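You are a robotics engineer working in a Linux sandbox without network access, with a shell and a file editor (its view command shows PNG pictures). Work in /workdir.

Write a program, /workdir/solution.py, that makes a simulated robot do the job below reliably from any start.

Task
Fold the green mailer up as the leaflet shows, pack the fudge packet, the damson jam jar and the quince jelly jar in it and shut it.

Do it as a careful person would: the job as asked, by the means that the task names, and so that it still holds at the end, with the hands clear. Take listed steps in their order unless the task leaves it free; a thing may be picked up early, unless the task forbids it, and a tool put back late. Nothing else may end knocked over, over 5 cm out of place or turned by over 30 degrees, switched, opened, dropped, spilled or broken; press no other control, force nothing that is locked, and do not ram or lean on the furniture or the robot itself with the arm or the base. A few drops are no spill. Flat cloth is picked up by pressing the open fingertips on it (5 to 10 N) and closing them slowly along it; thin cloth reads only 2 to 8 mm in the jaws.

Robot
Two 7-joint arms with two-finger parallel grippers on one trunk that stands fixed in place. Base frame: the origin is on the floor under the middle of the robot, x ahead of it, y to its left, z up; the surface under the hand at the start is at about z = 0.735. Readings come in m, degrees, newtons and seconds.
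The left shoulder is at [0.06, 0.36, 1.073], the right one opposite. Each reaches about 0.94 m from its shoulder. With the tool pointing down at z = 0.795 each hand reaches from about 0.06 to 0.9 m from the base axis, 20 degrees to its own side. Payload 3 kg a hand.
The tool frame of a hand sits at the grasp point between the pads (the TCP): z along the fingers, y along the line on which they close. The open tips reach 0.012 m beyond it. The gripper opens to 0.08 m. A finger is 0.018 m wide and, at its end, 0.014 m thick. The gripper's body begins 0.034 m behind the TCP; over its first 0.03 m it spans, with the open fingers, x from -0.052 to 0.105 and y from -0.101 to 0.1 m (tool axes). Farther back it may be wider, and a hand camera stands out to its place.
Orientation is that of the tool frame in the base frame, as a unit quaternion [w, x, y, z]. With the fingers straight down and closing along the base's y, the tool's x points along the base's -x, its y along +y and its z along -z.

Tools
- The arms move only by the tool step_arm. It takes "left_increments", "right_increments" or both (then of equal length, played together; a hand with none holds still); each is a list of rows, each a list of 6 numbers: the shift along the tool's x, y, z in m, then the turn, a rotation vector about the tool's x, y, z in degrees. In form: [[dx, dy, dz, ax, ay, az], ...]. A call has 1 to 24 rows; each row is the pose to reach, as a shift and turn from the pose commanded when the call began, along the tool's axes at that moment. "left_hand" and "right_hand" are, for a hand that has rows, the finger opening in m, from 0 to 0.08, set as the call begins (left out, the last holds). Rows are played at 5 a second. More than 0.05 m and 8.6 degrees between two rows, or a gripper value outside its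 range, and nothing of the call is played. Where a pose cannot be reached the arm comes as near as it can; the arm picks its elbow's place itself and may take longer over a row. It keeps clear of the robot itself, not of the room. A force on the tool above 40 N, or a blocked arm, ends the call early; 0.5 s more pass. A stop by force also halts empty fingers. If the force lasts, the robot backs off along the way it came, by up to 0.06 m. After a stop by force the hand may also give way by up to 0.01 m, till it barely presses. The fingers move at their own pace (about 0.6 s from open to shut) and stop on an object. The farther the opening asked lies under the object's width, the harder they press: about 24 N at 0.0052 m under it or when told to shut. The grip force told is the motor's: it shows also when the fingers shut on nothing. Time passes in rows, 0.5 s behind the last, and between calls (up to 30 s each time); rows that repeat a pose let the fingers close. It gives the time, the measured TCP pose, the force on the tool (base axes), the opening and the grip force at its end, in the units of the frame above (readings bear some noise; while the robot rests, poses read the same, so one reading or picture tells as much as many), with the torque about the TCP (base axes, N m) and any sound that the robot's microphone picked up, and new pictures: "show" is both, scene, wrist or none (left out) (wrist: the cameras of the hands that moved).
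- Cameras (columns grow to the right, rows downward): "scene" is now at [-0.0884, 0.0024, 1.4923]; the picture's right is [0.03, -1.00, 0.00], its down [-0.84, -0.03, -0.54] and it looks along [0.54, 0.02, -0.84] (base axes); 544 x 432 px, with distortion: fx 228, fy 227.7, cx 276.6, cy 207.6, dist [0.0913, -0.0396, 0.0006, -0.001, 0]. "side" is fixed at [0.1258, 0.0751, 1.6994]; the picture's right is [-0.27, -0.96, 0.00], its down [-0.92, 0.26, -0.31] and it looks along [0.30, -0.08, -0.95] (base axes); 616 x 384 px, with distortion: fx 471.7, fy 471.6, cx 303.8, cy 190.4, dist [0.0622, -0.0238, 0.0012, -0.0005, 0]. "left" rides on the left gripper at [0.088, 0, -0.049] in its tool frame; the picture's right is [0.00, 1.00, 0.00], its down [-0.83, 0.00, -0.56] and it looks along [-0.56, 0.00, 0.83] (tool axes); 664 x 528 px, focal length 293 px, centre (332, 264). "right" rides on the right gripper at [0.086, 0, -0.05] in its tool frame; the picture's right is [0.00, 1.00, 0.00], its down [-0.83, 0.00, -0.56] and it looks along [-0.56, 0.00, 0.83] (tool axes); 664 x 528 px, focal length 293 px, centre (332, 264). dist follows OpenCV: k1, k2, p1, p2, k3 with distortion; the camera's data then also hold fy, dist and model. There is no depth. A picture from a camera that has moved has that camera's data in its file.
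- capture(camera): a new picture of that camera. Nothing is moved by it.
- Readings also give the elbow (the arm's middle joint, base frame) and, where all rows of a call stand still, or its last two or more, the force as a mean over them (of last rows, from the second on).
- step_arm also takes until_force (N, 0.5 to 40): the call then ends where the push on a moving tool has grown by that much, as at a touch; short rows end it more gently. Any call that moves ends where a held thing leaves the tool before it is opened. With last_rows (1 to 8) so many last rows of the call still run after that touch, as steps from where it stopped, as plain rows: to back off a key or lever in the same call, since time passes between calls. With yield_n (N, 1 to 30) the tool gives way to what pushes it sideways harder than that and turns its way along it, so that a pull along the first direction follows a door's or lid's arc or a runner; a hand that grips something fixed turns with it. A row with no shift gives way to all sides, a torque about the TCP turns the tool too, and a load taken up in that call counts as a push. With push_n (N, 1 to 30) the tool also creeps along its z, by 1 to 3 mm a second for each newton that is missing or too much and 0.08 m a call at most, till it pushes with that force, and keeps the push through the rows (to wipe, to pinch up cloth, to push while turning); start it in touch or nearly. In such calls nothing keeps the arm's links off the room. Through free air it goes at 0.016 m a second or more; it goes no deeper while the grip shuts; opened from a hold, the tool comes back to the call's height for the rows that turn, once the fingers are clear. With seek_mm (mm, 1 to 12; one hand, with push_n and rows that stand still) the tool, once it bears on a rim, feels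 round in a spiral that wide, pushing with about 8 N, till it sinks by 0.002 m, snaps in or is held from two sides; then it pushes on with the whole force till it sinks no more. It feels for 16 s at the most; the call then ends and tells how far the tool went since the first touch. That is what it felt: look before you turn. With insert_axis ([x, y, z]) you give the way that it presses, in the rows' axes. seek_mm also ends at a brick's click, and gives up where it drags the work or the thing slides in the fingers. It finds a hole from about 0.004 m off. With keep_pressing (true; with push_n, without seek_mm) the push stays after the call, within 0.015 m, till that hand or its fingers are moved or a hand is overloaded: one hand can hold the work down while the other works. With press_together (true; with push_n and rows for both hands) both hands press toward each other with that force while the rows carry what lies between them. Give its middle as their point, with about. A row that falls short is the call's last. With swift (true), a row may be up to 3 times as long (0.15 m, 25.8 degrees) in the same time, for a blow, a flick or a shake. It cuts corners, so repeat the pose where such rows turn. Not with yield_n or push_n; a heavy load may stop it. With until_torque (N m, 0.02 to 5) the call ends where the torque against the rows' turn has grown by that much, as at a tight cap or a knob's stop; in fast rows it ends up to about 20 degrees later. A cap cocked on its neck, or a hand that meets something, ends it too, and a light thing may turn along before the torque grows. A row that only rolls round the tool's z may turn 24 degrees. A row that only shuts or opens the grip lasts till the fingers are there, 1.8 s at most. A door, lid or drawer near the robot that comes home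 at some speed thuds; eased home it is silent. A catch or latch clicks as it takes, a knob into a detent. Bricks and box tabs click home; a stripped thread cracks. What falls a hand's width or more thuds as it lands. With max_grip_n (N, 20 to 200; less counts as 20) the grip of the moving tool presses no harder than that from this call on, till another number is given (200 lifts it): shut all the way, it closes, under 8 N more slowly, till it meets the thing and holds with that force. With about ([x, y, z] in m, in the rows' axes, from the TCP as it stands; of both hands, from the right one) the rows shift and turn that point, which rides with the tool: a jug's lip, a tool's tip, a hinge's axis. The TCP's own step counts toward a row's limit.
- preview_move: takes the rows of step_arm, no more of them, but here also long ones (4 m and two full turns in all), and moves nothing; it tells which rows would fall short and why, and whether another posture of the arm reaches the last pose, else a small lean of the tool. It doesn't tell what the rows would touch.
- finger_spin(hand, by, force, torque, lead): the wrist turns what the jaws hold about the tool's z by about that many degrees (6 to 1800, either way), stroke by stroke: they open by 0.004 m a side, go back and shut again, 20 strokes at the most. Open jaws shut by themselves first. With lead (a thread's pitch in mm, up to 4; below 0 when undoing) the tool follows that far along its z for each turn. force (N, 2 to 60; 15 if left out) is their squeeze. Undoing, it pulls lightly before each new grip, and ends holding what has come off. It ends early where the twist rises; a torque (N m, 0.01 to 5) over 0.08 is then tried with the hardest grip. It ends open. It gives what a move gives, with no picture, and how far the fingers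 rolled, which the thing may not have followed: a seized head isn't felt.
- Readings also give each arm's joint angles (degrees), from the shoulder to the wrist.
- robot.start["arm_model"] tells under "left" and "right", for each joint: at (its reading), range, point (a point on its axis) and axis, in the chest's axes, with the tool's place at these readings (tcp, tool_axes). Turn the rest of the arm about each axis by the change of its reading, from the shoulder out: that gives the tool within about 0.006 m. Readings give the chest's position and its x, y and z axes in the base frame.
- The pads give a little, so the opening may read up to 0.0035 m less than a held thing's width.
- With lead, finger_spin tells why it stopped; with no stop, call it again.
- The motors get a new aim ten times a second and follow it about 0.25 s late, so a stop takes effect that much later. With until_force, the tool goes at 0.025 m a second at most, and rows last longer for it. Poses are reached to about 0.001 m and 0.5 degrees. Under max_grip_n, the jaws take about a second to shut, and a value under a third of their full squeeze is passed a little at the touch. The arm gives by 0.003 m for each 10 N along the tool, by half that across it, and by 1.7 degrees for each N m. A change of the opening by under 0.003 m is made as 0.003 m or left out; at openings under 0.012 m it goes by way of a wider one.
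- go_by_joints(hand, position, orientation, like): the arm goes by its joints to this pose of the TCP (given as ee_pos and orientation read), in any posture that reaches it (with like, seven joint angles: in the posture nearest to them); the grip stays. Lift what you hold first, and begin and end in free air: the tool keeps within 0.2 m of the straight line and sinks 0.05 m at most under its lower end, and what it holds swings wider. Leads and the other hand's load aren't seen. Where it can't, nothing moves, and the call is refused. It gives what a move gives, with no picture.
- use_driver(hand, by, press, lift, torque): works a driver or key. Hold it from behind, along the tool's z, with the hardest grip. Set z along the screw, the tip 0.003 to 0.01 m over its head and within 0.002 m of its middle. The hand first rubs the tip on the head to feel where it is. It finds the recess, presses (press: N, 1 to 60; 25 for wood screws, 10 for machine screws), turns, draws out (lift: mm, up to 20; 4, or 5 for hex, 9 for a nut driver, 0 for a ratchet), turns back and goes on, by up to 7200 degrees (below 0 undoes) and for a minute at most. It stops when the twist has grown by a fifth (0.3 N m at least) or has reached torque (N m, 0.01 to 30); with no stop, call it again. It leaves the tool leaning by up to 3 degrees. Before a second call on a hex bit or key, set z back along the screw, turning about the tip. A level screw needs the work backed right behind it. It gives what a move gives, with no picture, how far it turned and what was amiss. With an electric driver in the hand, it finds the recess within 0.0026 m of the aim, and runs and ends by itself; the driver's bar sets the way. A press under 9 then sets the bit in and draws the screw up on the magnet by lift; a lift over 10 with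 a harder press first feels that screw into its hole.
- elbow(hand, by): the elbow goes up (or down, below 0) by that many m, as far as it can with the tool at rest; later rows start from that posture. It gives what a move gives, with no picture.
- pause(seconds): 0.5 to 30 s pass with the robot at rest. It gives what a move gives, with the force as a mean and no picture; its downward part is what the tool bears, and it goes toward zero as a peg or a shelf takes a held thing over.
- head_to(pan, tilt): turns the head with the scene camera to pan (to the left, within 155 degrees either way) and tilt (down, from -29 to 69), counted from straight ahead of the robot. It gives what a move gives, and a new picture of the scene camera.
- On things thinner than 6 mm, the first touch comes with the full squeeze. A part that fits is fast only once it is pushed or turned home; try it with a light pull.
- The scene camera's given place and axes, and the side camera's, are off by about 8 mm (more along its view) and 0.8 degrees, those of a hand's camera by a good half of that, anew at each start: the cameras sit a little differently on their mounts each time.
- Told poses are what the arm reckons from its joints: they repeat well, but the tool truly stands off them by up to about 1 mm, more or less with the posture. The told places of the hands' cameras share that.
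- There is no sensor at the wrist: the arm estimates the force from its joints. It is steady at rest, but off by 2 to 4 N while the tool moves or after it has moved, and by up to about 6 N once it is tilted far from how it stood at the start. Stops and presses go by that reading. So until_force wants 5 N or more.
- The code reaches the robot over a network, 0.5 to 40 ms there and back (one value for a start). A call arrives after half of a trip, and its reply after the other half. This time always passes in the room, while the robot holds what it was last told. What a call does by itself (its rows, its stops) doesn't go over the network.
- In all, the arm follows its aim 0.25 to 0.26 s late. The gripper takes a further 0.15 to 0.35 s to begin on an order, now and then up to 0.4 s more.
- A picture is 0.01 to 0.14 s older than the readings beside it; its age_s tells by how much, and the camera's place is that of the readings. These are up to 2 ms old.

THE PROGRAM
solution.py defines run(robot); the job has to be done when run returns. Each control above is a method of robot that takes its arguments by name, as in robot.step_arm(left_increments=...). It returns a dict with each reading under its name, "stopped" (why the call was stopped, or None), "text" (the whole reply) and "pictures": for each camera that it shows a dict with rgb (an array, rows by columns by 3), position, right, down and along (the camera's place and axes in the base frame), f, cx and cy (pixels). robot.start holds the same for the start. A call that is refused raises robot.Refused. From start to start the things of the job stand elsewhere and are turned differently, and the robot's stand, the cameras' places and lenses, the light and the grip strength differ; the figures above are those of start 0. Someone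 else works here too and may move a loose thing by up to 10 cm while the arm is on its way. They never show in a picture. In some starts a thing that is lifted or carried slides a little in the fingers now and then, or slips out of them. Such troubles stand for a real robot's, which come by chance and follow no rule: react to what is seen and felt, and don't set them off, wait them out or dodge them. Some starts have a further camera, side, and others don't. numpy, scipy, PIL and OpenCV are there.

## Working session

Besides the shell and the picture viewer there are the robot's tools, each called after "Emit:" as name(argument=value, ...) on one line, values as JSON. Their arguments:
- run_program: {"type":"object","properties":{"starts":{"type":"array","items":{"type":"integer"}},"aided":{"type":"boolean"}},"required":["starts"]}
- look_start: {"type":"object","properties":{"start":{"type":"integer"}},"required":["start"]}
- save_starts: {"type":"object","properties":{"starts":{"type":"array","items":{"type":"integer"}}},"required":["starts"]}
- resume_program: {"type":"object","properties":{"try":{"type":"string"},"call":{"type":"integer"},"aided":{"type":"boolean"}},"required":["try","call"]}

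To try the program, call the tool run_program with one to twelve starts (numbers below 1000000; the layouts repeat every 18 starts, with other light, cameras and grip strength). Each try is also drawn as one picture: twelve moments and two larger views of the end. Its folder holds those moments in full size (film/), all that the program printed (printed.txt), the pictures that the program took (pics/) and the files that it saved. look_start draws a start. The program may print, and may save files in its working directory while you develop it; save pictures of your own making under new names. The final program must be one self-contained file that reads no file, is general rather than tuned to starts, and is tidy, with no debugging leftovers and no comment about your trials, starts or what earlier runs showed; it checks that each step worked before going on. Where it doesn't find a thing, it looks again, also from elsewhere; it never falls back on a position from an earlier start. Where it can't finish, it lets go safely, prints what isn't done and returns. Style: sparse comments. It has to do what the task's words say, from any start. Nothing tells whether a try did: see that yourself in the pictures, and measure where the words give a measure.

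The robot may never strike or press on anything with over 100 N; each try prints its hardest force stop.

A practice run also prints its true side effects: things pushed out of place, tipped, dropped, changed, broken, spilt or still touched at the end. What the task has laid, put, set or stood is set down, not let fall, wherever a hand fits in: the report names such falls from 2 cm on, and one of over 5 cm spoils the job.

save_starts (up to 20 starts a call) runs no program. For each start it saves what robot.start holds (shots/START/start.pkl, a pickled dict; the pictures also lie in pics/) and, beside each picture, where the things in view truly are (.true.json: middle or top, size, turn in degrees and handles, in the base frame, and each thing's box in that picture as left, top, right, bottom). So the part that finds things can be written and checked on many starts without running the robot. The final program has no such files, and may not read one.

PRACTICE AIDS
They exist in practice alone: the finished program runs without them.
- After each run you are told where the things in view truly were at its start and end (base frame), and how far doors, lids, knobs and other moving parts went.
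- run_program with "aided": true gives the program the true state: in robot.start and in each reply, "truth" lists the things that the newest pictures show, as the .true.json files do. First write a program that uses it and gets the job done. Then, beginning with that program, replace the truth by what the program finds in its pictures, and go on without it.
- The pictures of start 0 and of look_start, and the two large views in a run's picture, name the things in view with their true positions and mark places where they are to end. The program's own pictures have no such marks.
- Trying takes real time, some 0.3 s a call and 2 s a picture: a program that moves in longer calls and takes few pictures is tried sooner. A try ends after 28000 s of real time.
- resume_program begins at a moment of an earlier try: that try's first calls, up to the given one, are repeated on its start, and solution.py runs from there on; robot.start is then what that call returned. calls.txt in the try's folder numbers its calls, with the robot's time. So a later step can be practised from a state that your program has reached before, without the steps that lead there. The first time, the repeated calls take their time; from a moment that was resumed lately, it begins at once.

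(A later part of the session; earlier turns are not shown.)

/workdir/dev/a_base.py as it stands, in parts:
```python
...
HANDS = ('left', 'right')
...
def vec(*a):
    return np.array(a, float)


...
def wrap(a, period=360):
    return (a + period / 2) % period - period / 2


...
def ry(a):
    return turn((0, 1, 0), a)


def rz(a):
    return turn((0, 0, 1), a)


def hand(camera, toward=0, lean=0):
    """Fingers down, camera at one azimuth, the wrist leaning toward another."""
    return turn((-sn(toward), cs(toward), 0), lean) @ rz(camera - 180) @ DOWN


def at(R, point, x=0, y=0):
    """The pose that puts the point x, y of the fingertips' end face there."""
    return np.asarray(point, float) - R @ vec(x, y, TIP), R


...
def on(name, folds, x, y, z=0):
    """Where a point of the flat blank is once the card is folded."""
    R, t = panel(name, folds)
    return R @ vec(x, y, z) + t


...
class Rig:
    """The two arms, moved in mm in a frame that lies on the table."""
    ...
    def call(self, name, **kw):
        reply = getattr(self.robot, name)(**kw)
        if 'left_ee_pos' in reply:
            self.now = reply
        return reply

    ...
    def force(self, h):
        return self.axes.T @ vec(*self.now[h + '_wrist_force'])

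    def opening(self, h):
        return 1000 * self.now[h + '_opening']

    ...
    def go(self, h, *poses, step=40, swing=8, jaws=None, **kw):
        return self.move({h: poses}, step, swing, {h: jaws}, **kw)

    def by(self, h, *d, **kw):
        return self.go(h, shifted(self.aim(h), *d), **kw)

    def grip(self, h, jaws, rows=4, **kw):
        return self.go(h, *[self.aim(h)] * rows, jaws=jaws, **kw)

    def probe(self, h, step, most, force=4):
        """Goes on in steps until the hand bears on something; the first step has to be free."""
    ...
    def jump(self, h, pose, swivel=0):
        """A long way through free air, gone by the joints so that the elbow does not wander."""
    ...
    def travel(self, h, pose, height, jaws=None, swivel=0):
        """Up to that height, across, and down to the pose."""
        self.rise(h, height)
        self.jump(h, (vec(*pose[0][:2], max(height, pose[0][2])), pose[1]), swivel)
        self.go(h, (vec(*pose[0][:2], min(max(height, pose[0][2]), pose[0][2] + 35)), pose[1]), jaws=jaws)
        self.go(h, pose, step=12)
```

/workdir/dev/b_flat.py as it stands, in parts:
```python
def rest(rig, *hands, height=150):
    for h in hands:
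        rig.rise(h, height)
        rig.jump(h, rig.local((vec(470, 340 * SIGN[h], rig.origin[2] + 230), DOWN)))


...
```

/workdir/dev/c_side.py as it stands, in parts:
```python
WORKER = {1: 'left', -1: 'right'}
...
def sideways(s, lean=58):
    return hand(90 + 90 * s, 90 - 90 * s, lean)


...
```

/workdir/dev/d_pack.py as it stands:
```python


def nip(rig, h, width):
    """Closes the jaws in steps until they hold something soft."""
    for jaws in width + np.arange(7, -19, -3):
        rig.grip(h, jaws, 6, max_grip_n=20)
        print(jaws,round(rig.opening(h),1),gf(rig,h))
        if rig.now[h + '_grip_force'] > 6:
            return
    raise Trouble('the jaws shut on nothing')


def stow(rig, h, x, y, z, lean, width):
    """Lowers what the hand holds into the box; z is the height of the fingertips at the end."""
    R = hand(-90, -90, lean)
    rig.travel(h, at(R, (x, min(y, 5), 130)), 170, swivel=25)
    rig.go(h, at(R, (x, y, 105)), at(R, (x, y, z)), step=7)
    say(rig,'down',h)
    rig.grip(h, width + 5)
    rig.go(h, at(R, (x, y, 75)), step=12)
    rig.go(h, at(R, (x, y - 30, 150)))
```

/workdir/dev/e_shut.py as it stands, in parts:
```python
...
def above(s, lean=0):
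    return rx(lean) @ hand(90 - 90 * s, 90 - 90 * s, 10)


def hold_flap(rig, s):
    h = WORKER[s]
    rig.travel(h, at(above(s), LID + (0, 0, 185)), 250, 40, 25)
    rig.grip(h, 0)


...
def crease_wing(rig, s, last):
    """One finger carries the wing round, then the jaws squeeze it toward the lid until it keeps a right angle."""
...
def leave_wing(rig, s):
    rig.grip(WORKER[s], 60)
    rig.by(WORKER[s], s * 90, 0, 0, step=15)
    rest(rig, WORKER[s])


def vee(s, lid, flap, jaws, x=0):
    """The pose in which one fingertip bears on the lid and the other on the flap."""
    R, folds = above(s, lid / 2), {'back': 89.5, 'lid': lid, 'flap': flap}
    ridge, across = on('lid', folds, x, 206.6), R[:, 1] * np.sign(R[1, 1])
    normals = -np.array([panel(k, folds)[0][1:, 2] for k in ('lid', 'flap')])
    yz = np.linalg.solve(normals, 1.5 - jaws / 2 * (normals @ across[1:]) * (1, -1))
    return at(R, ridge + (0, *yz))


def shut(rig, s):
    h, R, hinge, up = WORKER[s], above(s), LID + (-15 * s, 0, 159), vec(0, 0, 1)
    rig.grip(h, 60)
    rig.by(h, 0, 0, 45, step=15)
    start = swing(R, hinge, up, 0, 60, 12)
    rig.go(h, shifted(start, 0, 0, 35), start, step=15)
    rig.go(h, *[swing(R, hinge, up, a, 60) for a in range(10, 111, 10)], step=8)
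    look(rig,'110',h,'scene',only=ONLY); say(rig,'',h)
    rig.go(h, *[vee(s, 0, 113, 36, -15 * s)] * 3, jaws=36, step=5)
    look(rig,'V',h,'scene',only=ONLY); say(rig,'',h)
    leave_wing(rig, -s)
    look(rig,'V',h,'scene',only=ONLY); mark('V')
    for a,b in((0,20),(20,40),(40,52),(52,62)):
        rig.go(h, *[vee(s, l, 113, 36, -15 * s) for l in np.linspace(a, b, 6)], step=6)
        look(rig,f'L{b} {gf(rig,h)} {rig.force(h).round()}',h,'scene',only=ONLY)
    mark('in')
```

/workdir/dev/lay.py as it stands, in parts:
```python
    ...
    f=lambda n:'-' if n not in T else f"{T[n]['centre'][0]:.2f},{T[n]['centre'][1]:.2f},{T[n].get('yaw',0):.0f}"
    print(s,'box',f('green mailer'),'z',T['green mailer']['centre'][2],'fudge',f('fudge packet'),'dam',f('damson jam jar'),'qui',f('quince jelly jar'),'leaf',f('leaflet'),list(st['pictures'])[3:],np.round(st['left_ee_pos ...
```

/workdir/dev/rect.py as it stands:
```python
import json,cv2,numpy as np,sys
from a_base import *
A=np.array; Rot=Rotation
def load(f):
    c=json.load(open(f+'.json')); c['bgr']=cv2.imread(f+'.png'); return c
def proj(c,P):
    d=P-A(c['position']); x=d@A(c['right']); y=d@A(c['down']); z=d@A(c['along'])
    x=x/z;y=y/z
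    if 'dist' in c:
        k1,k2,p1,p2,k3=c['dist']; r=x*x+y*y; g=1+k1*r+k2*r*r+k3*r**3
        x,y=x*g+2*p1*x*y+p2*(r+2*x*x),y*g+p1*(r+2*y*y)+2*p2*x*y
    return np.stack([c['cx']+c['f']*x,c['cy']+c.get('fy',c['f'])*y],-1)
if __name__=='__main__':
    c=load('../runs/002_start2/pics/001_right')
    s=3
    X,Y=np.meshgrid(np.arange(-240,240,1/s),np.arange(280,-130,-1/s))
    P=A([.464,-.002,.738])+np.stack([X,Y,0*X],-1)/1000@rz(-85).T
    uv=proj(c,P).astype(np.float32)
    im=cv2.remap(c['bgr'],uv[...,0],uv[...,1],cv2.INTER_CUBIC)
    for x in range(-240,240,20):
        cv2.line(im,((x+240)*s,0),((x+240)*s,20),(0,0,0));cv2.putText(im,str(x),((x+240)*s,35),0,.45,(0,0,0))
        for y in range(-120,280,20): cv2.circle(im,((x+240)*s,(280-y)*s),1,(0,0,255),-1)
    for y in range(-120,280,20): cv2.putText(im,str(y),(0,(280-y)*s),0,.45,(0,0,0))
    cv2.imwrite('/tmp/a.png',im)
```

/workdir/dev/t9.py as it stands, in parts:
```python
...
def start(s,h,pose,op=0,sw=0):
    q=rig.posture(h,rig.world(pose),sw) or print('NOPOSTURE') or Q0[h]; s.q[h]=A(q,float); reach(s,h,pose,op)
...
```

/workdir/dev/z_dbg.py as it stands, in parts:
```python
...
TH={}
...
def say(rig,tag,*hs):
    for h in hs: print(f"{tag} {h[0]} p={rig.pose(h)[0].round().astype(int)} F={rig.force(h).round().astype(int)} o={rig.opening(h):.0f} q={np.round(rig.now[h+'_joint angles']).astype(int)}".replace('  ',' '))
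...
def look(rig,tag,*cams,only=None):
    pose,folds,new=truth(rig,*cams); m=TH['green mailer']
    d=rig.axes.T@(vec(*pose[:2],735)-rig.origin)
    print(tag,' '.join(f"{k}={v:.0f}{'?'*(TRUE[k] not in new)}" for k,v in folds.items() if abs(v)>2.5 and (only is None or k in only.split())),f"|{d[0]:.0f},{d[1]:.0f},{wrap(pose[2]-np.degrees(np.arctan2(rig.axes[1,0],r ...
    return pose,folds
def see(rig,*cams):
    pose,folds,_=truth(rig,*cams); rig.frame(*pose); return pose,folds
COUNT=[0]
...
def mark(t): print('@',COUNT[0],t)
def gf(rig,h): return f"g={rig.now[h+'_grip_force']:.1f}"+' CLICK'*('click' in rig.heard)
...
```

Emit:
resume_program(try="118_start4", call=594, aided=true)

```text
start 4: the program crashed; ended at 751 s after 19 calls; force stops 1, the hardest at 42 N; side effects: treat fudge broken; treat box lid is still touched; picture: runs/119_start4/film.png
truly, at the start (base frame, m): green mailer middle [0.458, 0.042, 0.736], turned 40.0 degrees; fudge packet middle [0.344, -0.242, 0.744], turned 117.0 degrees; green mailer inside top [0.455, 0.046, 0.738], turned 40.0 degrees; damson jam jar middle [0.414, 0.286, 0.755], turned -87.0 degrees; quince jelly jar middle [0.563, 0.285, 0.755], turned -8.0 degrees; green mailer left front ear middle [0.424, -0.088, 0.736], turned to -0.0 degrees (shut 90.0, open 0.0); green mailer left outer wall middle [0.363, -0.036, 0.736], turned to -0.0 degrees (shut 90.0, open 0.0); green mailer left wall top middle [0.336, -0.058, 0.736], turned to -0.0 degrees (shut 90.0, open 0.0); green mailer left inner wall middle [0.31, -0.079, 0.736], turned to -0.0 degrees (shut 90.0, open 0.0); green mailer front wall middle [0.509, -0.019, 0.736], turned to 0.0 degrees (shut 90.0, open 0.0); green mailer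 right inner wall middle [0.605, 0.164, 0.736], turned to -0.0 degrees (shut 90.0, open 0.0); green mailer left back ear middle [0.324, 0.034, 0.736], turned to 0.0 degrees (shut 90.0, open 0.0); green mailer right wall top middle [0.579, 0.143, 0.736], turned to -0.0 degrees (shut 90.0, open 0.0); green mailer right lid wing middle [0.435, 0.23, 0.736], turned to 0.0 degrees (shut 90.0, open 0.0); green mailer right back ear middle [0.491, 0.173, 0.736], turned to 0.0 degrees (shut 90.0, open 0.0); green mailer back wall middle [0.406, 0.105, 0.736], turned to -0.0 degrees (shut 90.0, open 0.0)
truly, at the end (base frame, m): green mailer middle [0.454, -0.001, 0.736], turned 94.0 degrees; fudge packet middle [0.42, -0.44, 0.744], turned -180.0 degrees; quince jelly jar middle [0.478, 0.033, 0.758], turned -7.0 degrees; green mailer tuck flap middle [0.498, 0.001, 0.807], turned to 104.7 degrees (shut 90.0, open 0.0); green mailer lid middle [0.451, -0.002, 0.817], turned to 67.1 degrees (shut 90.0, open 0.0); green mailer front wall middle [0.504, 0.002, 0.768], turned to 88.5 degrees (shut 90.0, open 0.0); green mailer left lid wing middle [0.463, -0.075, 0.796], turned to 102.9 degrees (shut 90.0, open 0.0); green mailer left wall top middle [0.46, -0.089, 0.8], turned to 78.1 degrees (shut 90.0, open 0.0); green mailer left front ear middle [0.488, -0.087, 0.767], turned to 89.4 degrees (shut 90.0, open 0.0); green mailer left inner wall middle [0.46, -0.085, 0.77], turned to 101.1 degrees (shut 90.0, open 0.0); green mailer right lid wing middle [0.454, 0.079, 0.796], turned to 89.1 degrees (shut 90.0, open 0.0); green mailer back wall middle [0.406, -0.004, 0.768], turned to 91.2 degrees (shut 90.0, open 0.0); green mailer left outer wall middle [0.46, -0.092,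 0.768], turned to 89.7 degrees (shut 90.0, open 0.0); green mailer right wall top middle [0.449, 0.086, 0.8], turned to 90.4 degrees (shut 90.0, open 0.0); green mailer right outer wall middle [0.449, 0.09, 0.768], turned to 89.6 degrees (shut 90.0, open 0.0); leaflet middle [0.863, 0.07, 0.868], turned -96.0 degrees
truly, parts that move: green mailer left front ear turns from 90 (shut) to 0 (open) degrees: -0 at the start, -0 to 89.4 on the way, 89.4 at the end; green mailer left outer wall turns from 90 (shut) to 0 (open) degrees: -0 at the start, -0 to 89.7 on the way, 89.7 at the end; green mailer left wall top turns from 90 (shut) to 0 (open) degrees: -0 at the start, -0 to 78.3 on the way, 78.1 at the end; green mailer left inner wall turns from 90 (shut) to 0 (open) degrees: -0 at the start, -0 to 101.1 on the way, 101.1 at the end; green mailer front wall turns from 90 (shut) to 0 (open) degrees: 0 at the start, 0 to 89.5 on the way, 88.5 at the end; green mailer right inner wall turns from 90 (shut) to 0 (open) degrees: -0 at the start, -0 to -0 on the way, -0 at the end; green mailer left back ear turns from 90 (shut) to 0 (open) degrees: 0 at the start, 0 to 0 on the way, 0 at the end; green mailer right wall top turns from 90 (shut) to 0 (open) degrees: -0 at the start, -0 to 90.5 on the way, 90.4 at the end
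L20 g=1.4 [1. 1. 6.] back=91 lid=17 flap=115 wingL=103 wingR=89 |1,1,-0.1 
L40 g=0.6 [ 0. -1.  4.] back=91 lid=41 flap=109 wingL=103 wingR=89 |1,5,-0.4 
L52 g=2.8 [-1. -0.  3.] back=91 lid=54 flap=111 wingL=103 wingR=89 |0,6,-0.4 
L64 g=0.9 [-1. -1.  5.] back=91 lid=65 flap=106 wingL=103 wingR=89 |1,6,-0.4 
@ 609 in
68 [0. 1. 5.] back=91 lid=67 flap=105 wingL=103 wingR=89 |0,5,-0.2 
  MSG stopped in row 8 (left hand): the force on the tool passed its limit at 42 N (the readings are from after the stop); the commanded pose is now the measured one
  l p=[-13 -35 101] F=[ 0 -1 5] o=54 q=[ 24 25 15 127  5 24 -54]
  r p=[-340  -1 230] F=[ 3 -1 2] o=60 q=[ 2 -14  1 152  0 43  3]
Traceback (most recent call last):
  File "solution.py", line 722, in run
    rig.go(h,press(80),press(88),step=3); look(rig,f'88 {rig.force(h).round()}',h,'scene',only=ONLY)
    ~~~~~~^^^^^^^^^^^^^^^^^^^^^^^^^^^^^^
  File "solution.py", line 194, in go
    return self.move({h: poses}, step, swing, {h: jaws}, **kw)
           ~~~~~~~~~^^^^^^^^^^^^^^^^^^^^^^^^^^^^^^^^^^^^^^^^^^
  File "solution.py", line 187, in move
    raise Trouble('a pose is out of reach' if short else 'the arm met something')
<run_path>.Trouble: the arm met something
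```

```bash
cd /workdir/dev; python3 - <<'E'
s=open('d_pack.py').read()
s=s[:s.index('def stow')]+'''def stow(rig, h, R, down, end, width):
    """Lowers what the hand holds into the box where there is room, and slides it to its place."""
    rig.by(h, 0, 0, 12, step=5)
    rig.by(h, 0, 0, 130, step=16)
    rig.jump(h, at(R, (down[0], down[1] - 15, 165)), 25)
    rig.go(h, at(R, (*down[:2], 100)), step=12)
    rig.go(h, at(R, down), step=7)
    rig.go(h, at(R, end), step=5)
    say(rig,'down',h)
    rig.grip(h, width + 4)
    rig.go(h, at(R, (*end[:2], 75)), step=12)
    rig.go(h, at(R, (end[0], end[1] - 30, 150)))
'''
open('d_pack.py','w').write(s)
s=open('e_shut.py').read()
s=s.replace("above(s, lid / 2)","above(s, .85 * lid)")
s=s[:s.index("    rig.go(h, *[vee(s, 0, 113")]+'''    rig.go(h, *[vee(s, -1, 112, 29, -15 * s)] * 4, jaws=29, step=5)
    look(rig,'V',h,'scene',only=ONLY); say(rig,'',h)
    leave_wing(rig, -s)
    look(rig,'V',h,'scene',only=ONLY); see(rig,'left','right','scene'); mark('V')
    for a,b in((6,20),(20,40),(40,52),(52,62)):
        rig.go(h, *[vee(s, l, 114, 29, -15 * s) for l in np.linspace(a, b, 6)], step=6)
        look(rig,f'L{b} {gf(rig,h)} {rig.force(h).round()}',h,'scene',only=ONLY)
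    mark('in')
    def press(l): return at(R,on('lid',{'back':90,'lid':l},-15*s,112+58,-1.5)+(0,-27,0))
    rig.go(h,press(66),jaws=54,step=3,swing=6); look(rig,f'66 {rig.force(h).round()}',h,'scene',only=ONLY)
    rig.go(h,press(80),press(86),step=3); look(rig,f'86 {rig.force(h).round()}',h,'scene',only=ONLY)
    rig.by(h,0,0,40,step=10); look(rig,'free',h,'scene',only=ONLY)
    R=hand(-90); rig.go(h,at(R,(0,-32,110)),jaws=0); rig.go(h,at(R,(0,-32,72)),step=6); print(rig.probe(h,(0,0,-2),10,12)); look(rig,'press',h,'scene',only=ONLY)
    rig.call('pause',seconds=30); rig.by(h,0,0,40,step=10); look(rig,'free',h,'scene',only=ONLY); rest(rig,h); rig.call('pause',seconds=30); look(rig,'end',h,'scene',only=ONLY)
'''
open('e_shut.py','w').write(s)
E
cat > m9.py <<'E'
ONLY='lid flap wingL wingR back'
def where(rig,k):
    x=TH[k]; print(k,(rig.axes.T@(vec(*x['centre'])*1000-rig.origin)).round(),round(wrap(x['yaw']-90,180)),x['tilt'])
def run(robot):
    rig=Rig(robot); COUNT[0]=460; see(rig,'left','right','scene'); h='right'; R=hand(-90,-90,20)
    k='fudge packet'; p=rig.axes.T@(vec(*TH[k]['centre'])*1000-rig.origin)
    rig.travel(h,at(R,(*p[:2],5)),150,70); nip(rig,h,36)
    stow(rig,h,ry(6)@R,(-32,0,25.5),(-35,0,25.5),rig.opening(h)+1); look(rig,'fudge',h,'scene',only=''); where(rig,k); rest(rig,h); h='left'; R=hand(-90,-90,22)
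    for k,a,b in(('damson jam jar',(26,17,33.5),(0,19,32.5)),('quince jelly jar',(33,-19,33.5),(33,-17,32.5))):
        see(rig,'left','right','scene'); p=rig.axes.T@(vec(*TH[k]['centre'])*1000-rig.origin)
        rig.travel(h,at(R,(*p[:2],29)),150,70); rig.grip(h,0,6)
        stow(rig,h,R,a,b,43); look(rig,'jar',h,'scene',only=''); where(rig,k)
    rest(rig,h); see(rig,'left','right','scene'); [where(rig,k) for k in TH if 'jar' in k or 'fudge' in k]; mark('packed')
    hold_flap(rig,1); crease_wing(rig,-1,20); rig.call('pause',seconds=10); leave_wing(rig,-1); rig.grip('left',40); rig.by('left',0,0,60); rest(rig,'left')
    see(rig,'left','right','scene'); mark('R')
    hold_flap(rig,-1); crease_wing(rig,1,0); mark('L')
    shut(rig,-1)
E
sed -i "/look(rig,f'{jaws} {rig.opening/d; /look(rig,'120'/d" e_shut.py; sed -i "/print(jaws,round/d" d_pack.py
./mk.sh a_base.py z_dbg.py b_flat.py c_side.py d_pack.py e_shut.py m9.py
```

```text
(no output)
```

Emit:
resume_program(try="112_start4", call=460, aided=true)

```text
start 4: the program ran to its end; ended at 867 s after 160 calls; force stops 0; side effects: treat fudge broken; picture: runs/120_start4/film.png
truly, at the start (base frame, m): green mailer middle [0.458, 0.042, 0.736], turned 40.0 degrees; fudge packet middle [0.344, -0.242, 0.744], turned 117.0 degrees; green mailer inside top [0.455, 0.046, 0.738], turned 40.0 degrees; damson jam jar middle [0.414, 0.286, 0.755], turned -87.0 degrees; quince jelly jar middle [0.563, 0.285, 0.755], turned -8.0 degrees; green mailer left front ear middle [0.424, -0.088, 0.736], turned to -0.0 degrees (shut 90.0, open 0.0); green mailer left outer wall middle [0.363, -0.036, 0.736], turned to -0.0 degrees (shut 90.0, open 0.0); green mailer left wall top middle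 [0.336, -0.058, 0.736], turned to -0.0 degrees (shut 90.0, open 0.0); green mailer left inner wall middle [0.31, -0.079, 0.736], turned to -0.0 degrees (shut 90.0, open 0.0); green mailer front wall middle [0.509, -0.019, 0.736], turned to 0.0 degrees (shut 90.0, open 0.0); green mailer right inner wall middle [0.605, 0.164, 0.736], turned to -0.0 degrees (shut 90.0, open 0.0); green mailer left back ear middle [0.324, 0.034, 0.736], turned to 0.0 degrees (shut 90.0, open 0.0); green mailer right wall top middle [0.579, 0.143, 0.736], turned to -0.0 degrees (shut 90.0, open 0.0); green mailer right lid wing middle [0.435, 0.23, 0.736], turned to 0.0 degrees (shut 90.0, open 0.0); green mailer right back ear middle [0.491, 0.173, 0.736], turned to 0.0 degrees (shut 90.0, open 0.0); green mailer back wall middle [0.406, 0.105, 0.736], turned to -0.0 degrees (shut 90.0, open 0.0)
truly, at the end (base frame, m): green mailer middle [0.447, -0.004, 0.736], turned 88.0 degrees; fudge packet middle [0.446, -0.046, 0.747], turned 180.0 degrees; quince jelly jar middle [0.469, 0.028, 0.758], turned -13.0 degrees; green mailer left wall top middle [0.443, -0.092, 0.8], turned to 78.2 degrees (shut 90.0, open 0.0); green mailer left lid wing middle [0.447, -0.084, 0.808], turned to 89.0 degrees (shut 90.0, open 0.0); green mailer right wall top middle [0.45, 0.083, 0.8], turned to 90.4 degrees (shut 90.0, open 0.0); green mailer right lid wing middle [0.453, 0.07, 0.808], turned to 102.9 degrees (shut 90.0, open 0.0); green mailer left outer wall middle [0.443, -0.095, 0.768], turned to 89.7 degrees (shut 90.0, open 0.0); green mailer left inner wall middle [0.443, -0.088, 0.77], turned to 101.0 degrees (shut 90.0, open 0.0); green mailer right outer wall middle [0.45, 0.086, 0.768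], turned to 89.6 degrees (shut 90.0, open 0.0); green mailer tuck flap middle [0.504, -0.007, 0.849], turned to 45.5 degrees (shut 90.0, open 0.0); green mailer lid middle [0.438, -0.004, 0.827], turned to 53.7 degrees (shut 90.0, open 0.0); green mailer front wall middle [0.495, -0.007, 0.768], turned to 90.6 degrees (shut 90.0, open 0.0); green mailer back wall middle [0.398, -0.002, 0.768], turned to 91.1 degrees (shut 90.0, open 0.0)
truly, parts that move: green mailer left front ear turns from 90 (shut) to 0 (open) degrees: -0 at the start, -0 to 89.4 on the way, 89.4 at the end; green mailer left outer wall turns from 90 (shut) to 0 (open) degrees: -0 at the start, -0 to 89.7 on the way, 89.7 at the end; green mailer left wall top turns from 90 (shut) to 0 (open) degrees: -0 at the start, -0 to 78.3 on the way, 78.2 at the end; green mailer left inner wall turns from 90 (shut) to 0 (open) degrees: -0 at the start, -0 to 101 on the way, 101 at the end; green mailer front wall turns from 90 (shut) to 0 (open) degrees: 0 at the start, 0 to 91.2 on the way, 90.6 at the end; green mailer right inner wall turns from 90 (shut) to 0 (open) degrees: -0 at the start, -0 to 88.9 on the way, 88.9 at the end; green mailer left back ear turns from 90 (shut) to 0 (open) degrees: 0 at the start, 0 to 0 on the way, 0 at the end; green mailer right wall top turns from 90 (shut) to 0 (open) degrees: -0 at the start, -0 to 90.5 on the way, 90.4 at the end
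down r p=[-34 -4 37] F=[ 2 -1 2] o=32 q=[ 14  37  22 116  -9  50 -138]
fudge  |-0,-0,-0.0 
fudge packet [-35.  -0.  12.] -90 0
down l p=[-1 15 44] F=[0 1 0] o=42 q=[ 16  37  23 116  -1  47 -142]
jar  |-0,-0,-0.0 
damson jam jar [-1. 18. 23.] 3 0
down l p=[ 32 -23 50] F=[ 1 1 15] o=41 q=[ 12  37  24 113  -3  50 -145]
jar  |-0,-0,0.0 
quince jelly jar [ 32. -19.  23.] 79 0
fudge packet [-38.  -0.  12.] -88 0
damson jam jar [-1. 18. 23.] 3 0
quince jelly jar [ 32. -19.  23.] 79 0
@ 523 packed
@ 547 R
@ 562 L
110 back=90 flap=108 wingL=89 wingR=172 |0,2,-0.5 
 r p=[ 13 50 164] F=[2 0 7] o=60 q=[ 22  8 23 140  9 25 -54]
V back=90 flap=109 wingL=89 wingR=172 |-2,3,-1.9 
 r p=[ 13 38 164] F=[ 2 -3 4] o=31 q=[ 22 10 22 139  8 24 -53]
V back=90 flap=110 wingL=89 wingR=103 |-2,4,-1.7 
@ 580 V
L20 g=0.2 [ 4. -1.  9.] back=91 lid=17 flap=115 wingL=89 wingR=103 |0,-0,0.1 
L40 g=2.1 [ 1. -1.  7.] back=91 lid=38 flap=115 wingL=89 wingR=103 |-0,2,-0.2 
L52 g=2.3 [ 2. -2.  7.] back=91 lid=50 flap=114 wingL=89 wingR=103 |-0,3,-0.0 
L62 g=1.8 [2. 0. 5.] back=91 lid=62 flap=108 wingL=89 wingR=103 |-0,7,0.2 
@ 592 in
66 [ 2. -1.  5.] back=91 lid=67 flap=68 wingL=89 wingR=103 |-0,8,0.2 
86 [0. 4. 8.] back=91 lid=84 flap=59 wingL=89 wingR=103 |-0,8,0.1 
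free back=91 lid=54 flap=59 wingL=89 wingR=103 |1,7,-0.3 
   probe 1.3   probe 4.3   probe 8.0   probe 11.9   probe 14.6[-4.81124000e-02 -3.21707405e+01  8.11000000e+01]
press back=91 lid=87 flap=37 wingL=89 wingR=103 |-0,12,-0.9 
free back=91 lid=68 flap=46 wingL=89 wingR=103 |0,12,-0.9 
end back=91 lid=54 flap=46 wingL=89 wingR=103 |0,12,-0.9
```

```bash
cd /workdir/dev; python3 - <<'E'
s=open('e_shut.py').read()
s=s[:s.index("    leave_wing(rig, -s)")]+'''    rig.grip(WORKER[-s], 60)
    rig.by(WORKER[-s], -s * 70, 0, 0, step=15)
    look(rig,'V',h,'scene',only=ONLY); see(rig,'left','right','scene'); mark('V')
    lower_lid(rig, s)


def lower_lid(rig, s):
    h, other = WORKER[s], WORKER[-s]
    R = sideways(-s, 75)
    rig.go(other, at(R, (-s * 120, -5, 95)), at(R, (-s * 86, -5, 83)), jaws=44, step=12)
    rig.probe(other, (0, 0, -2), 10, 9); say(rig,'pin',other)
    for a,b in((6,20),(20,40),(40,52),(52,60)):
        rig.go(h, *[vee(s, l, 114, 29, -15 * s) for l in np.linspace(a, b, 6)], step=6)
        look(rig,f'L{b} {gf(rig,h)} {rig.force(h).round()}',h,'scene',only=ONLY)
    mark('in')

    def press(lid, lean):
        R = above(s, lean)
        return at(R, on('lid', {'back': 89.5, 'lid': lid}, -15 * s, 189, -1.5), y=14.5 * np.sign(R[1, 1]))

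    rig.go(h, press(63, 45), press(67, 30), press(72, 15), step=3, swing=5); look(rig,f'72 {rig.force(h).round()}',h,'scene',only=ONLY)
    rig.go(h, press(80, 8), press(86, 3), step=3); look(rig,f'86 {rig.force(h).round()}',h,'scene',only=ONLY)
    print(rig.probe(h,(0,0,-1.5),10,10)); look(rig,'press',h,'scene',only=ONLY)
    rig.call('pause',seconds=30); rig.by(h,0,0,40,step=10); look(rig,'free',h,'scene',only=ONLY); rig.by(other,-40*s,0,40); rest(rig,*HANDS); rig.call('pause',seconds=30); look(rig,'end',h,'scene',only=ONLY)
'''
open('e_shut.py','w').write(s)
E
cat > m10.py <<'E'
ONLY='lid flap wingL wingR back'
def run(robot):
    rig=Rig(robot); COUNT[0]=580; see(rig,'left','right','scene')
    rig.jump('left',at(sideways(1,75),(220,0,150)),25)
    lower_lid(rig,-1)
E
./mk.sh a_base.py z_dbg.py b_flat.py c_side.py d_pack.py e_shut.py m10.py
```

```text
(no output)
```

Emit:
resume_program(try="120_start4", call=580, aided=true)

```text
start 4: the program ran to its end; ended at 876 s after 52 calls; force stops 0; side effects: treat fudge broken; picture: runs/121_start4/film.png
truly, at the start (base frame, m): green mailer middle [0.458, 0.042, 0.736], turned 40.0 degrees; fudge packet middle [0.344, -0.242, 0.744], turned 117.0 degrees; green mailer inside top [0.455, 0.046, 0.738], turned 40.0 degrees; damson jam jar middle [0.414, 0.286, 0.755], turned -87.0 degrees; quince jelly jar middle [0.563, 0.285, 0.755], turned -8.0 degrees; green mailer left front ear middle [0.424, -0.088, 0.736], turned to -0.0 degrees (shut 90.0, open 0.0); green mailer left outer wall middle [0.363, -0.036, 0.736], turned to -0.0 degrees (shut 90.0, open 0.0); green mailer left wall top middle [0.336, -0.058, 0.736], turned to -0.0 degrees (shut 90.0, open 0.0); green mailer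 left inner wall middle [0.31, -0.079, 0.736], turned to -0.0 degrees (shut 90.0, open 0.0); green mailer front wall middle [0.509, -0.019, 0.736], turned to 0.0 degrees (shut 90.0, open 0.0); green mailer right inner wall middle [0.605, 0.164, 0.736], turned to -0.0 degrees (shut 90.0, open 0.0); green mailer left back ear middle [0.324, 0.034, 0.736], turned to 0.0 degrees (shut 90.0, open 0.0); green mailer right wall top middle [0.579, 0.143, 0.736], turned to -0.0 degrees (shut 90.0, open 0.0); green mailer right lid wing middle [0.435, 0.23, 0.736], turned to 0.0 degrees (shut 90.0, open 0.0); green mailer right back ear middle [0.491, 0.173, 0.736], turned to 0.0 degrees (shut 90.0, open 0.0); green mailer back wall middle [0.406, 0.105, 0.736], turned to -0.0 degrees (shut 90.0, open 0.0)
truly, at the end (base frame, m): green mailer middle [0.458, -0.005, 0.736], turned 88.0 degrees; fudge packet middle [0.459, -0.043, 0.747], turned -180.0 degrees; quince jelly jar middle [0.482, 0.026, 0.758], turned -14.0 degrees; green mailer left wall top middle [0.456, -0.093, 0.8], turned to 78.2 degrees (shut 90.0, open 0.0); green mailer right wall top middle [0.461, 0.083, 0.799], turned to 90.4 degrees (shut 90.0, open 0.0); green mailer left outer wall middle [0.455, -0.096, 0.768], turned to 89.7 degrees (shut 90.0, open 0.0); green mailer left inner wall middle [0.456, -0.089, 0.77], turned to 101.0 degrees (shut 90.0, open 0.0); green mailer left lid wing middle [0.454, -0.085, 0.774], turned to 89.1 degrees (shut 90.0, open 0.0); green mailer right outer wall middle [0.461, 0.086, 0.768], turned to 89.6 degrees (shut 90.0, open 0.0); green mailer right lid wing middle [0.459, 0.069, 0.775], turned to 103.0 degrees (shut 90.0, open 0.0); green mailer lid middle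 [0.458, -0.005, 0.797], turned to 91.5 degrees (shut 90.0, open 0.0); green mailer front wall middle [0.508, -0.007, 0.768], turned to 89.2 degrees (shut 90.0, open 0.0); green mailer tuck flap middle [0.505, -0.007, 0.767], turned to 88.1 degrees (shut 90.0, open 0.0); green mailer back wall middle [0.41, -0.003, 0.768], turned to 91.2 degrees (shut 90.0, open 0.0)
truly, parts that move: green mailer left front ear turns from 90 (shut) to 0 (open) degrees: -0 at the start, -0 to -0 on the way, -0 at the end; green mailer left outer wall turns from 90 (shut) to 0 (open) degrees: -0 at the start, -0 to 89.7 on the way, 89.7 at the end; green mailer left wall top turns from 90 (shut) to 0 (open) degrees: -0 at the start, -0 to 78.3 on the way, 78.2 at the end; green mailer left inner wall turns from 90 (shut) to 0 (open) degrees: -0 at the start, -0 to 101 on the way, 101 at the end; green mailer front wall turns from 90 (shut) to 0 (open) degrees: 0 at the start, 0 to 89.5 on the way, 89.2 at the end; green mailer right inner wall turns from 90 (shut) to 0 (open) degrees: -0 at the start, -0 to 89 on the way, 88.9 at the end; green mailer left back ear turns from 90 (shut) to 0 (open) degrees: 0 at the start, 0 to 0 on the way, 0 at the end; green mailer right wall top turns from 90 (shut) to 0 (open) degrees: -0 at the start, -0 to 90.5 on the way, 90.4 at the end
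   probe 0.4   probe 0.2   probe 1.1   probe 6.6   probe 13.1pin l p=[97 -5 78] F=[ 1 -1 15] o=44 q=[-19 36 31 136 88 58 13]
L20 g=0.2 [ 5. -3.  9.] back=91 lid=17 flap=115 wingL=89 wingR=103 |-0,-0,0.0 
L40 g=0.4 [ 5. -3.  6.] back=90 lid=38 flap=115 wingL=89 wingR=103 |-0,0,-0.0 
L52 g=2.6 [ 3. -4.  8.] back=90 lid=51 flap=115 wingL=89 wingR=103 |-0,0,0.1 
L60 g=2.9 [ 2. -1.  7.] back=90 lid=59 flap=115 wingL=89 wingR=103 |0,0,0.0 
@ 603 in
72 [1. 3. 4.] back=91 lid=71 flap=104 wingL=89 wingR=103 |0,-0,0.1 
86 [ 3. -0.  4.] back=91 lid=85 flap=94 wingL=89 wingR=103 |0,0,0.1 
   probe -0.6   probe -0.2   probe 0.3   probe 1.0   probe 2.9   probe 7.1   probe 9.8   probe 14.5[ 12.50858348 -41.91864886  74.6       ]
press back=91 lid=92 flap=88 wingL=89 wingR=103 |-0,-0,0.1 
free back=91 lid=92 flap=88 wingL=89 wingR=103 |0,-0,0.1 
end back=91 lid=92 flap=88 wingL=89 wingR=103 |0,-0,0.2
```

```bash
cd /workdir/dev; python3 - <<'E'
import json,pickle,glob,numpy as np,cv2
from rect import *
ims=[]
for i in range(18):
    T={}
    for f in glob.glob(f'/workdir/shots/{i}/pics/*.true.json'):
        for x in json.load(open(f))['things']: T[x['name']]=x
    st=pickle.load(open(f'/workdir/shots/{i}/start.pkl','rb'))
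    m=T['green mailer']; g=lambda k:(np.array(T[k]['centre'][:2])*1000).round().astype(int) if k in T else None
    print(i,m['foot_top_z'][0],g('green mailer'),m['yaw'],'F',g('fudge packet'),'J',g('damson jam jar'),g('quince jelly jar'),'L',g('leaflet'),st['head pan, tilt'],list(st['pictures'])[3:],np.round(st['left_ee_pos'],2),np.round(st['right_ee_pos'],2)[2])
    c=load(f'/workdir/shots/{i}/pics/000_scene')
    X,Y=np.meshgrid(np.arange(1000,100,-5.),np.arange(750,-750,-5.),indexing='ij')
    uv=proj(c,np.stack([X,Y,0*X+735],-1)/1000).astype(np.float32)
    im=cv2.remap(c['bgr'],uv[...,0],uv[...,1],cv2.INTER_LINEAR); cv2.putText(im,str(i),(2,14),0,.5,(0,0,255)); ims.append(im)
ims+= [ims[0]*0]*2
cv2.imwrite('/tmp/a.png',np.vstack([np.hstack(ims[i:i+4]) for i in range(0,20,4)]))
print([k for k in st if 'left' not in k and 'right' not in k]); print({k:v for k,v in st['pictures']['scene'].items() if k!='rgb'}); print(list(st['pictures']['left']))
E
```

```text
0 0.735 [356 -44] -61.0 F [ 535 -258] J [290 311] [527 223] L [ 750 -106] [1.9, 57.0] ['side'] [0.5  0.26 1.01] 1.05
1 0.735 [423  28] -27.0 F [ 382 -292] J [384 289] [621 231] L [771 111] [-1.5, 53.3] ['side'] [0.55 0.25 1.04] 1.05
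2 0.735 [464  -2] -85.0 F [ 624 -192] J [586 190] [360 197] L None [2.7, 53.1] ['side'] [0.47 0.21 1.02] 1.04
3 0.735 [577 192] -150.0 F [ 508 -200] J [594 442] [450 423] L None [6.9, 49.4] ['side'] [0.46 0.36 1.08] 0.97
4 0.735 [458  42] 40.0 F [ 344 -242] J [414 286] [563 285] L None [2.8, 54.0] ['side'] [0.61 0.34 1.02] 1.05
5 0.735 [445  77] 137.0 F [ 320 -264] J [309 464] [446 378] L None [14.8, 58.6] ['side'] [0.49 0.36 1.05] 1.02
6 0.735 [438  28] -96.0 F [ 539 -376] J [504 373] [562 220] L None [-0.6, 52.7] ['side'] [0.45 0.27 1.07] 1.08
7 0.735 [478  77] -85.0 F [ 514 -330] J [391 252] [541 461] L [889  55] [5.4, 52.5] ['side'] [0.48 0.39 1.  ] 1.0
8 0.735 [502 127] 132.0 F [ 625 -184] J [442 380] [629 329] L [908 -37] [8.9, 50.0] ['side'] [0.46 0.3  0.99] 1.07
9 0.735 [445 136] 106.0 F [ 400 -346] J [469 361] [351 423] L [780  38] [7.7, 55.3] ['side'] [0.46 0.48 1.05] 1.04
10 0.735 [458  21] 76.0 F [ 352 -235] J [339 285] [351 407] L None [3.2, 55.8] ['side'] [0.47 0.32 1.06] 1.06
11 0.735 [423 112] -99.0 F [ 505 -324] J [315 378] [512 354] L [792 130] [2.9, 56.1] ['side'] [0.56 0.42 1.07] 0.99
12 0.735 [546  35] 119.0 F [ 486 -326] J [480 433] [571 271] L None [13.9, 39.7] ['side'] [0.45 0.31 1.  ] 1.02
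13 0.735 [506 -42] 88.0 F [ 384 -267] J [414 221] [655 285] L None [0.3, 51.2] ['side'] [0.5  0.26 0.99] 0.99
14 0.735 [446  63] 109.0 F [ 436 -173] J [301 231] [355 364] L None [13.4, 55.1] ['side'] [0.47 0.39 0.99] 0.98
15 0.735 [531 182] -79.0 F [ 539 -218] J [704 391] [403 358] L None [9.9, 47.8] ['side'] [0.4  0.34 0.99] 1.07
16 0.735 [442  46] -92.0 F [ 611 -258] J [311 272] [504 318] L None [14.9, 63.3] ['side'] [0.59 0.35 0.97] 1.07
17 0.735 [430 -11] 144.0 F [ 540 -231] J [357 265] [308 168] L None [5.7, 55.8] ['side'] [0.49 0.21 1.07] 1.07
['stopped', 'text', 'time', 'chest position', 'chest axes', 'head pan, tilt', 'pictures', 'arm_model']
{'position': array([-0.0873,  0.0077,  1.494 ]), 'right': array([ 0.0999, -0.995 ,  0.    ]), 'down': array([-0.823 , -0.0827, -0.562 ]), 'along': array([ 0.5592,  0.0562, -0.8271]), 'f': 241.8, 'cx': 276.6, 'cy': 207.6, 'fy': 241.5, 'dist': array([ 0.0913, -0.0396,  0.0006, -0.001 ,  0.    ]), 'model': 'radial', 'age_s': 0.098}
['position', 'right', 'down', 'along', 'f', 'cx', 'cy', 'age_s', 'rgb']
```

View /tmp/a.png

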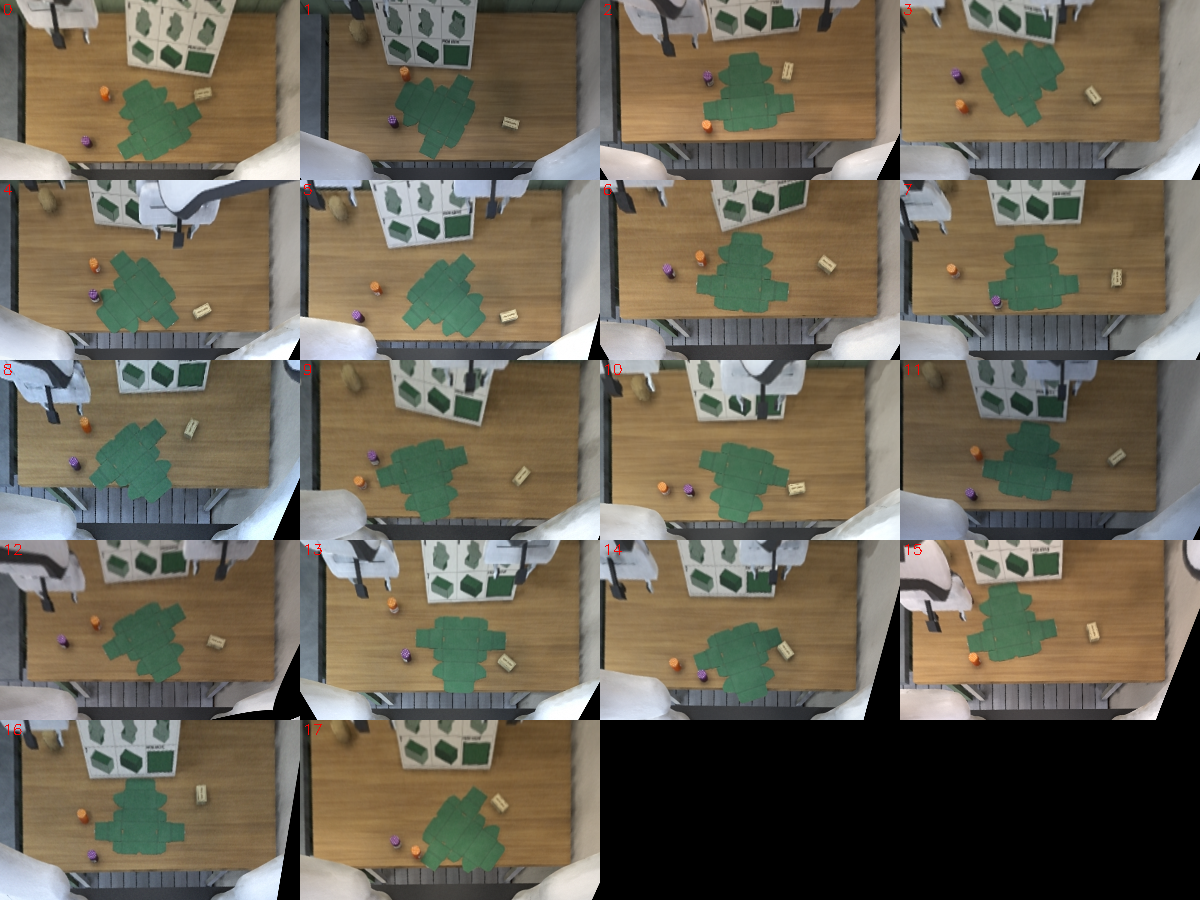

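```bash
cd /workdir/dev; python3 - <<'E'
import json,glob,numpy as np,cv2
from rect import *
S={k:[] for k in('card','wood','damson','quince','fudge')}; tiles=[]
for i in range(18):
    T={}
    for f in glob.glob(f'/workdir/shots/{i}/pics/*.true.json'):
        for x in json.load(open(f))['things']: T[x['name']]=x
    m=T['green mailer']
    for cam in('scene','side','left','right'):
        c=load(f'/workdir/shots/{i}/pics/000_{cam}'); L=np.log(cv2.GaussianBlur(c['bgr'].astype(np.float32),(0,0),1)+4); F=np.dstack([L[...,1]-L[...,2],L[...,1]-L[...,0],L[...,1]])
        def samp(P):
            uv=proj(c,P).round().astype(int); ok=(uv>=0).all(1)&(uv[:,0]<F.shape[1])&(uv[:,1]<F.shape[0])
            return np.median(F[uv[ok,1],uv[ok,0]],0) if ok.mean()>.5 else None
        r=np.random.rand(200,3)-.5
        a=samp(A(m['centre'])+(r*(.14,.2,0))@rz(m['yaw']).T); w=samp(A([.5,-.3,.735])+r*(.2,.4,0) if cam!='left' else A([.55,.4,.735])+r*(.2,.3,0))
        if a is not None and cam in('scene','left','right'): S['card'].append(a)
        if w is not None and cam!='side':
            S['wood'].append(w)
            for k,n,z in(('damson','damson jam jar',.02),('quince','quince jelly jar',.02),('fudge','fudge packet',.01)):
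                v=samp(A(T[n]['centre'])+(0,0,z)+r*(.025,.025,0))
                if v is not None and cam!='scene': S[k].append(v-w)
        if cam in('left','right') and i<9:
            for n in('damson jam jar','quince jelly jar') if cam=='left' else('fudge packet',):
                u,v=proj(c,A(T[n]['centre'])).astype(int)
                if 50<u<614 and 50<v<478: tiles.append(cv2.resize(c['bgr'][v-50:v+50,u-50:u+50],None,fx=2,fy=2))
for k,v in S.items(): print(k,len(v),np.percentile(v,(0,10,50,90,100),0).T.round(2).tolist())
tiles=(tiles*3)[:12]; cv2.imwrite('/tmp/a.png',np.vstack([np.hstack(tiles[:6]),np.hstack(tiles[6:])]))
E
```

```text
card 45 [[0.37, 0.41, 0.45, 0.49, 0.53], [0.14, 0.2, 0.25, 0.29, 0.34], [4.48, 4.62, 4.74, 4.89, 5.41]]
wood 50 [[-0.27, -0.22, -0.19, -0.14, -0.09], [0.23, 0.29, 0.36, 0.4, 0.45], [4.37, 4.65, 4.76, 4.93, 5.37]]
damson 14 [[-0.34, -0.28, -0.11, -0.03, -0.01], [-1.0, -0.94, -0.74, -0.63, -0.61], [-0.61, -0.55, -0.23, -0.06, -0.02]]
quince 18 [[-0.3, -0.25, -0.18, -0.09, 0.01], [-0.13, -0.04, 0.12, 0.32, 0.43], [0.05, 0.08, 0.16, 0.34, 0.7]]
fudge 12 [[0.12, 0.13, 0.13, 0.15, 0.16], [-0.16, -0.16, -0.13, -0.12, -0.11], [0.37, 0.39, 0.47, 0.55, 0.57]]
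```

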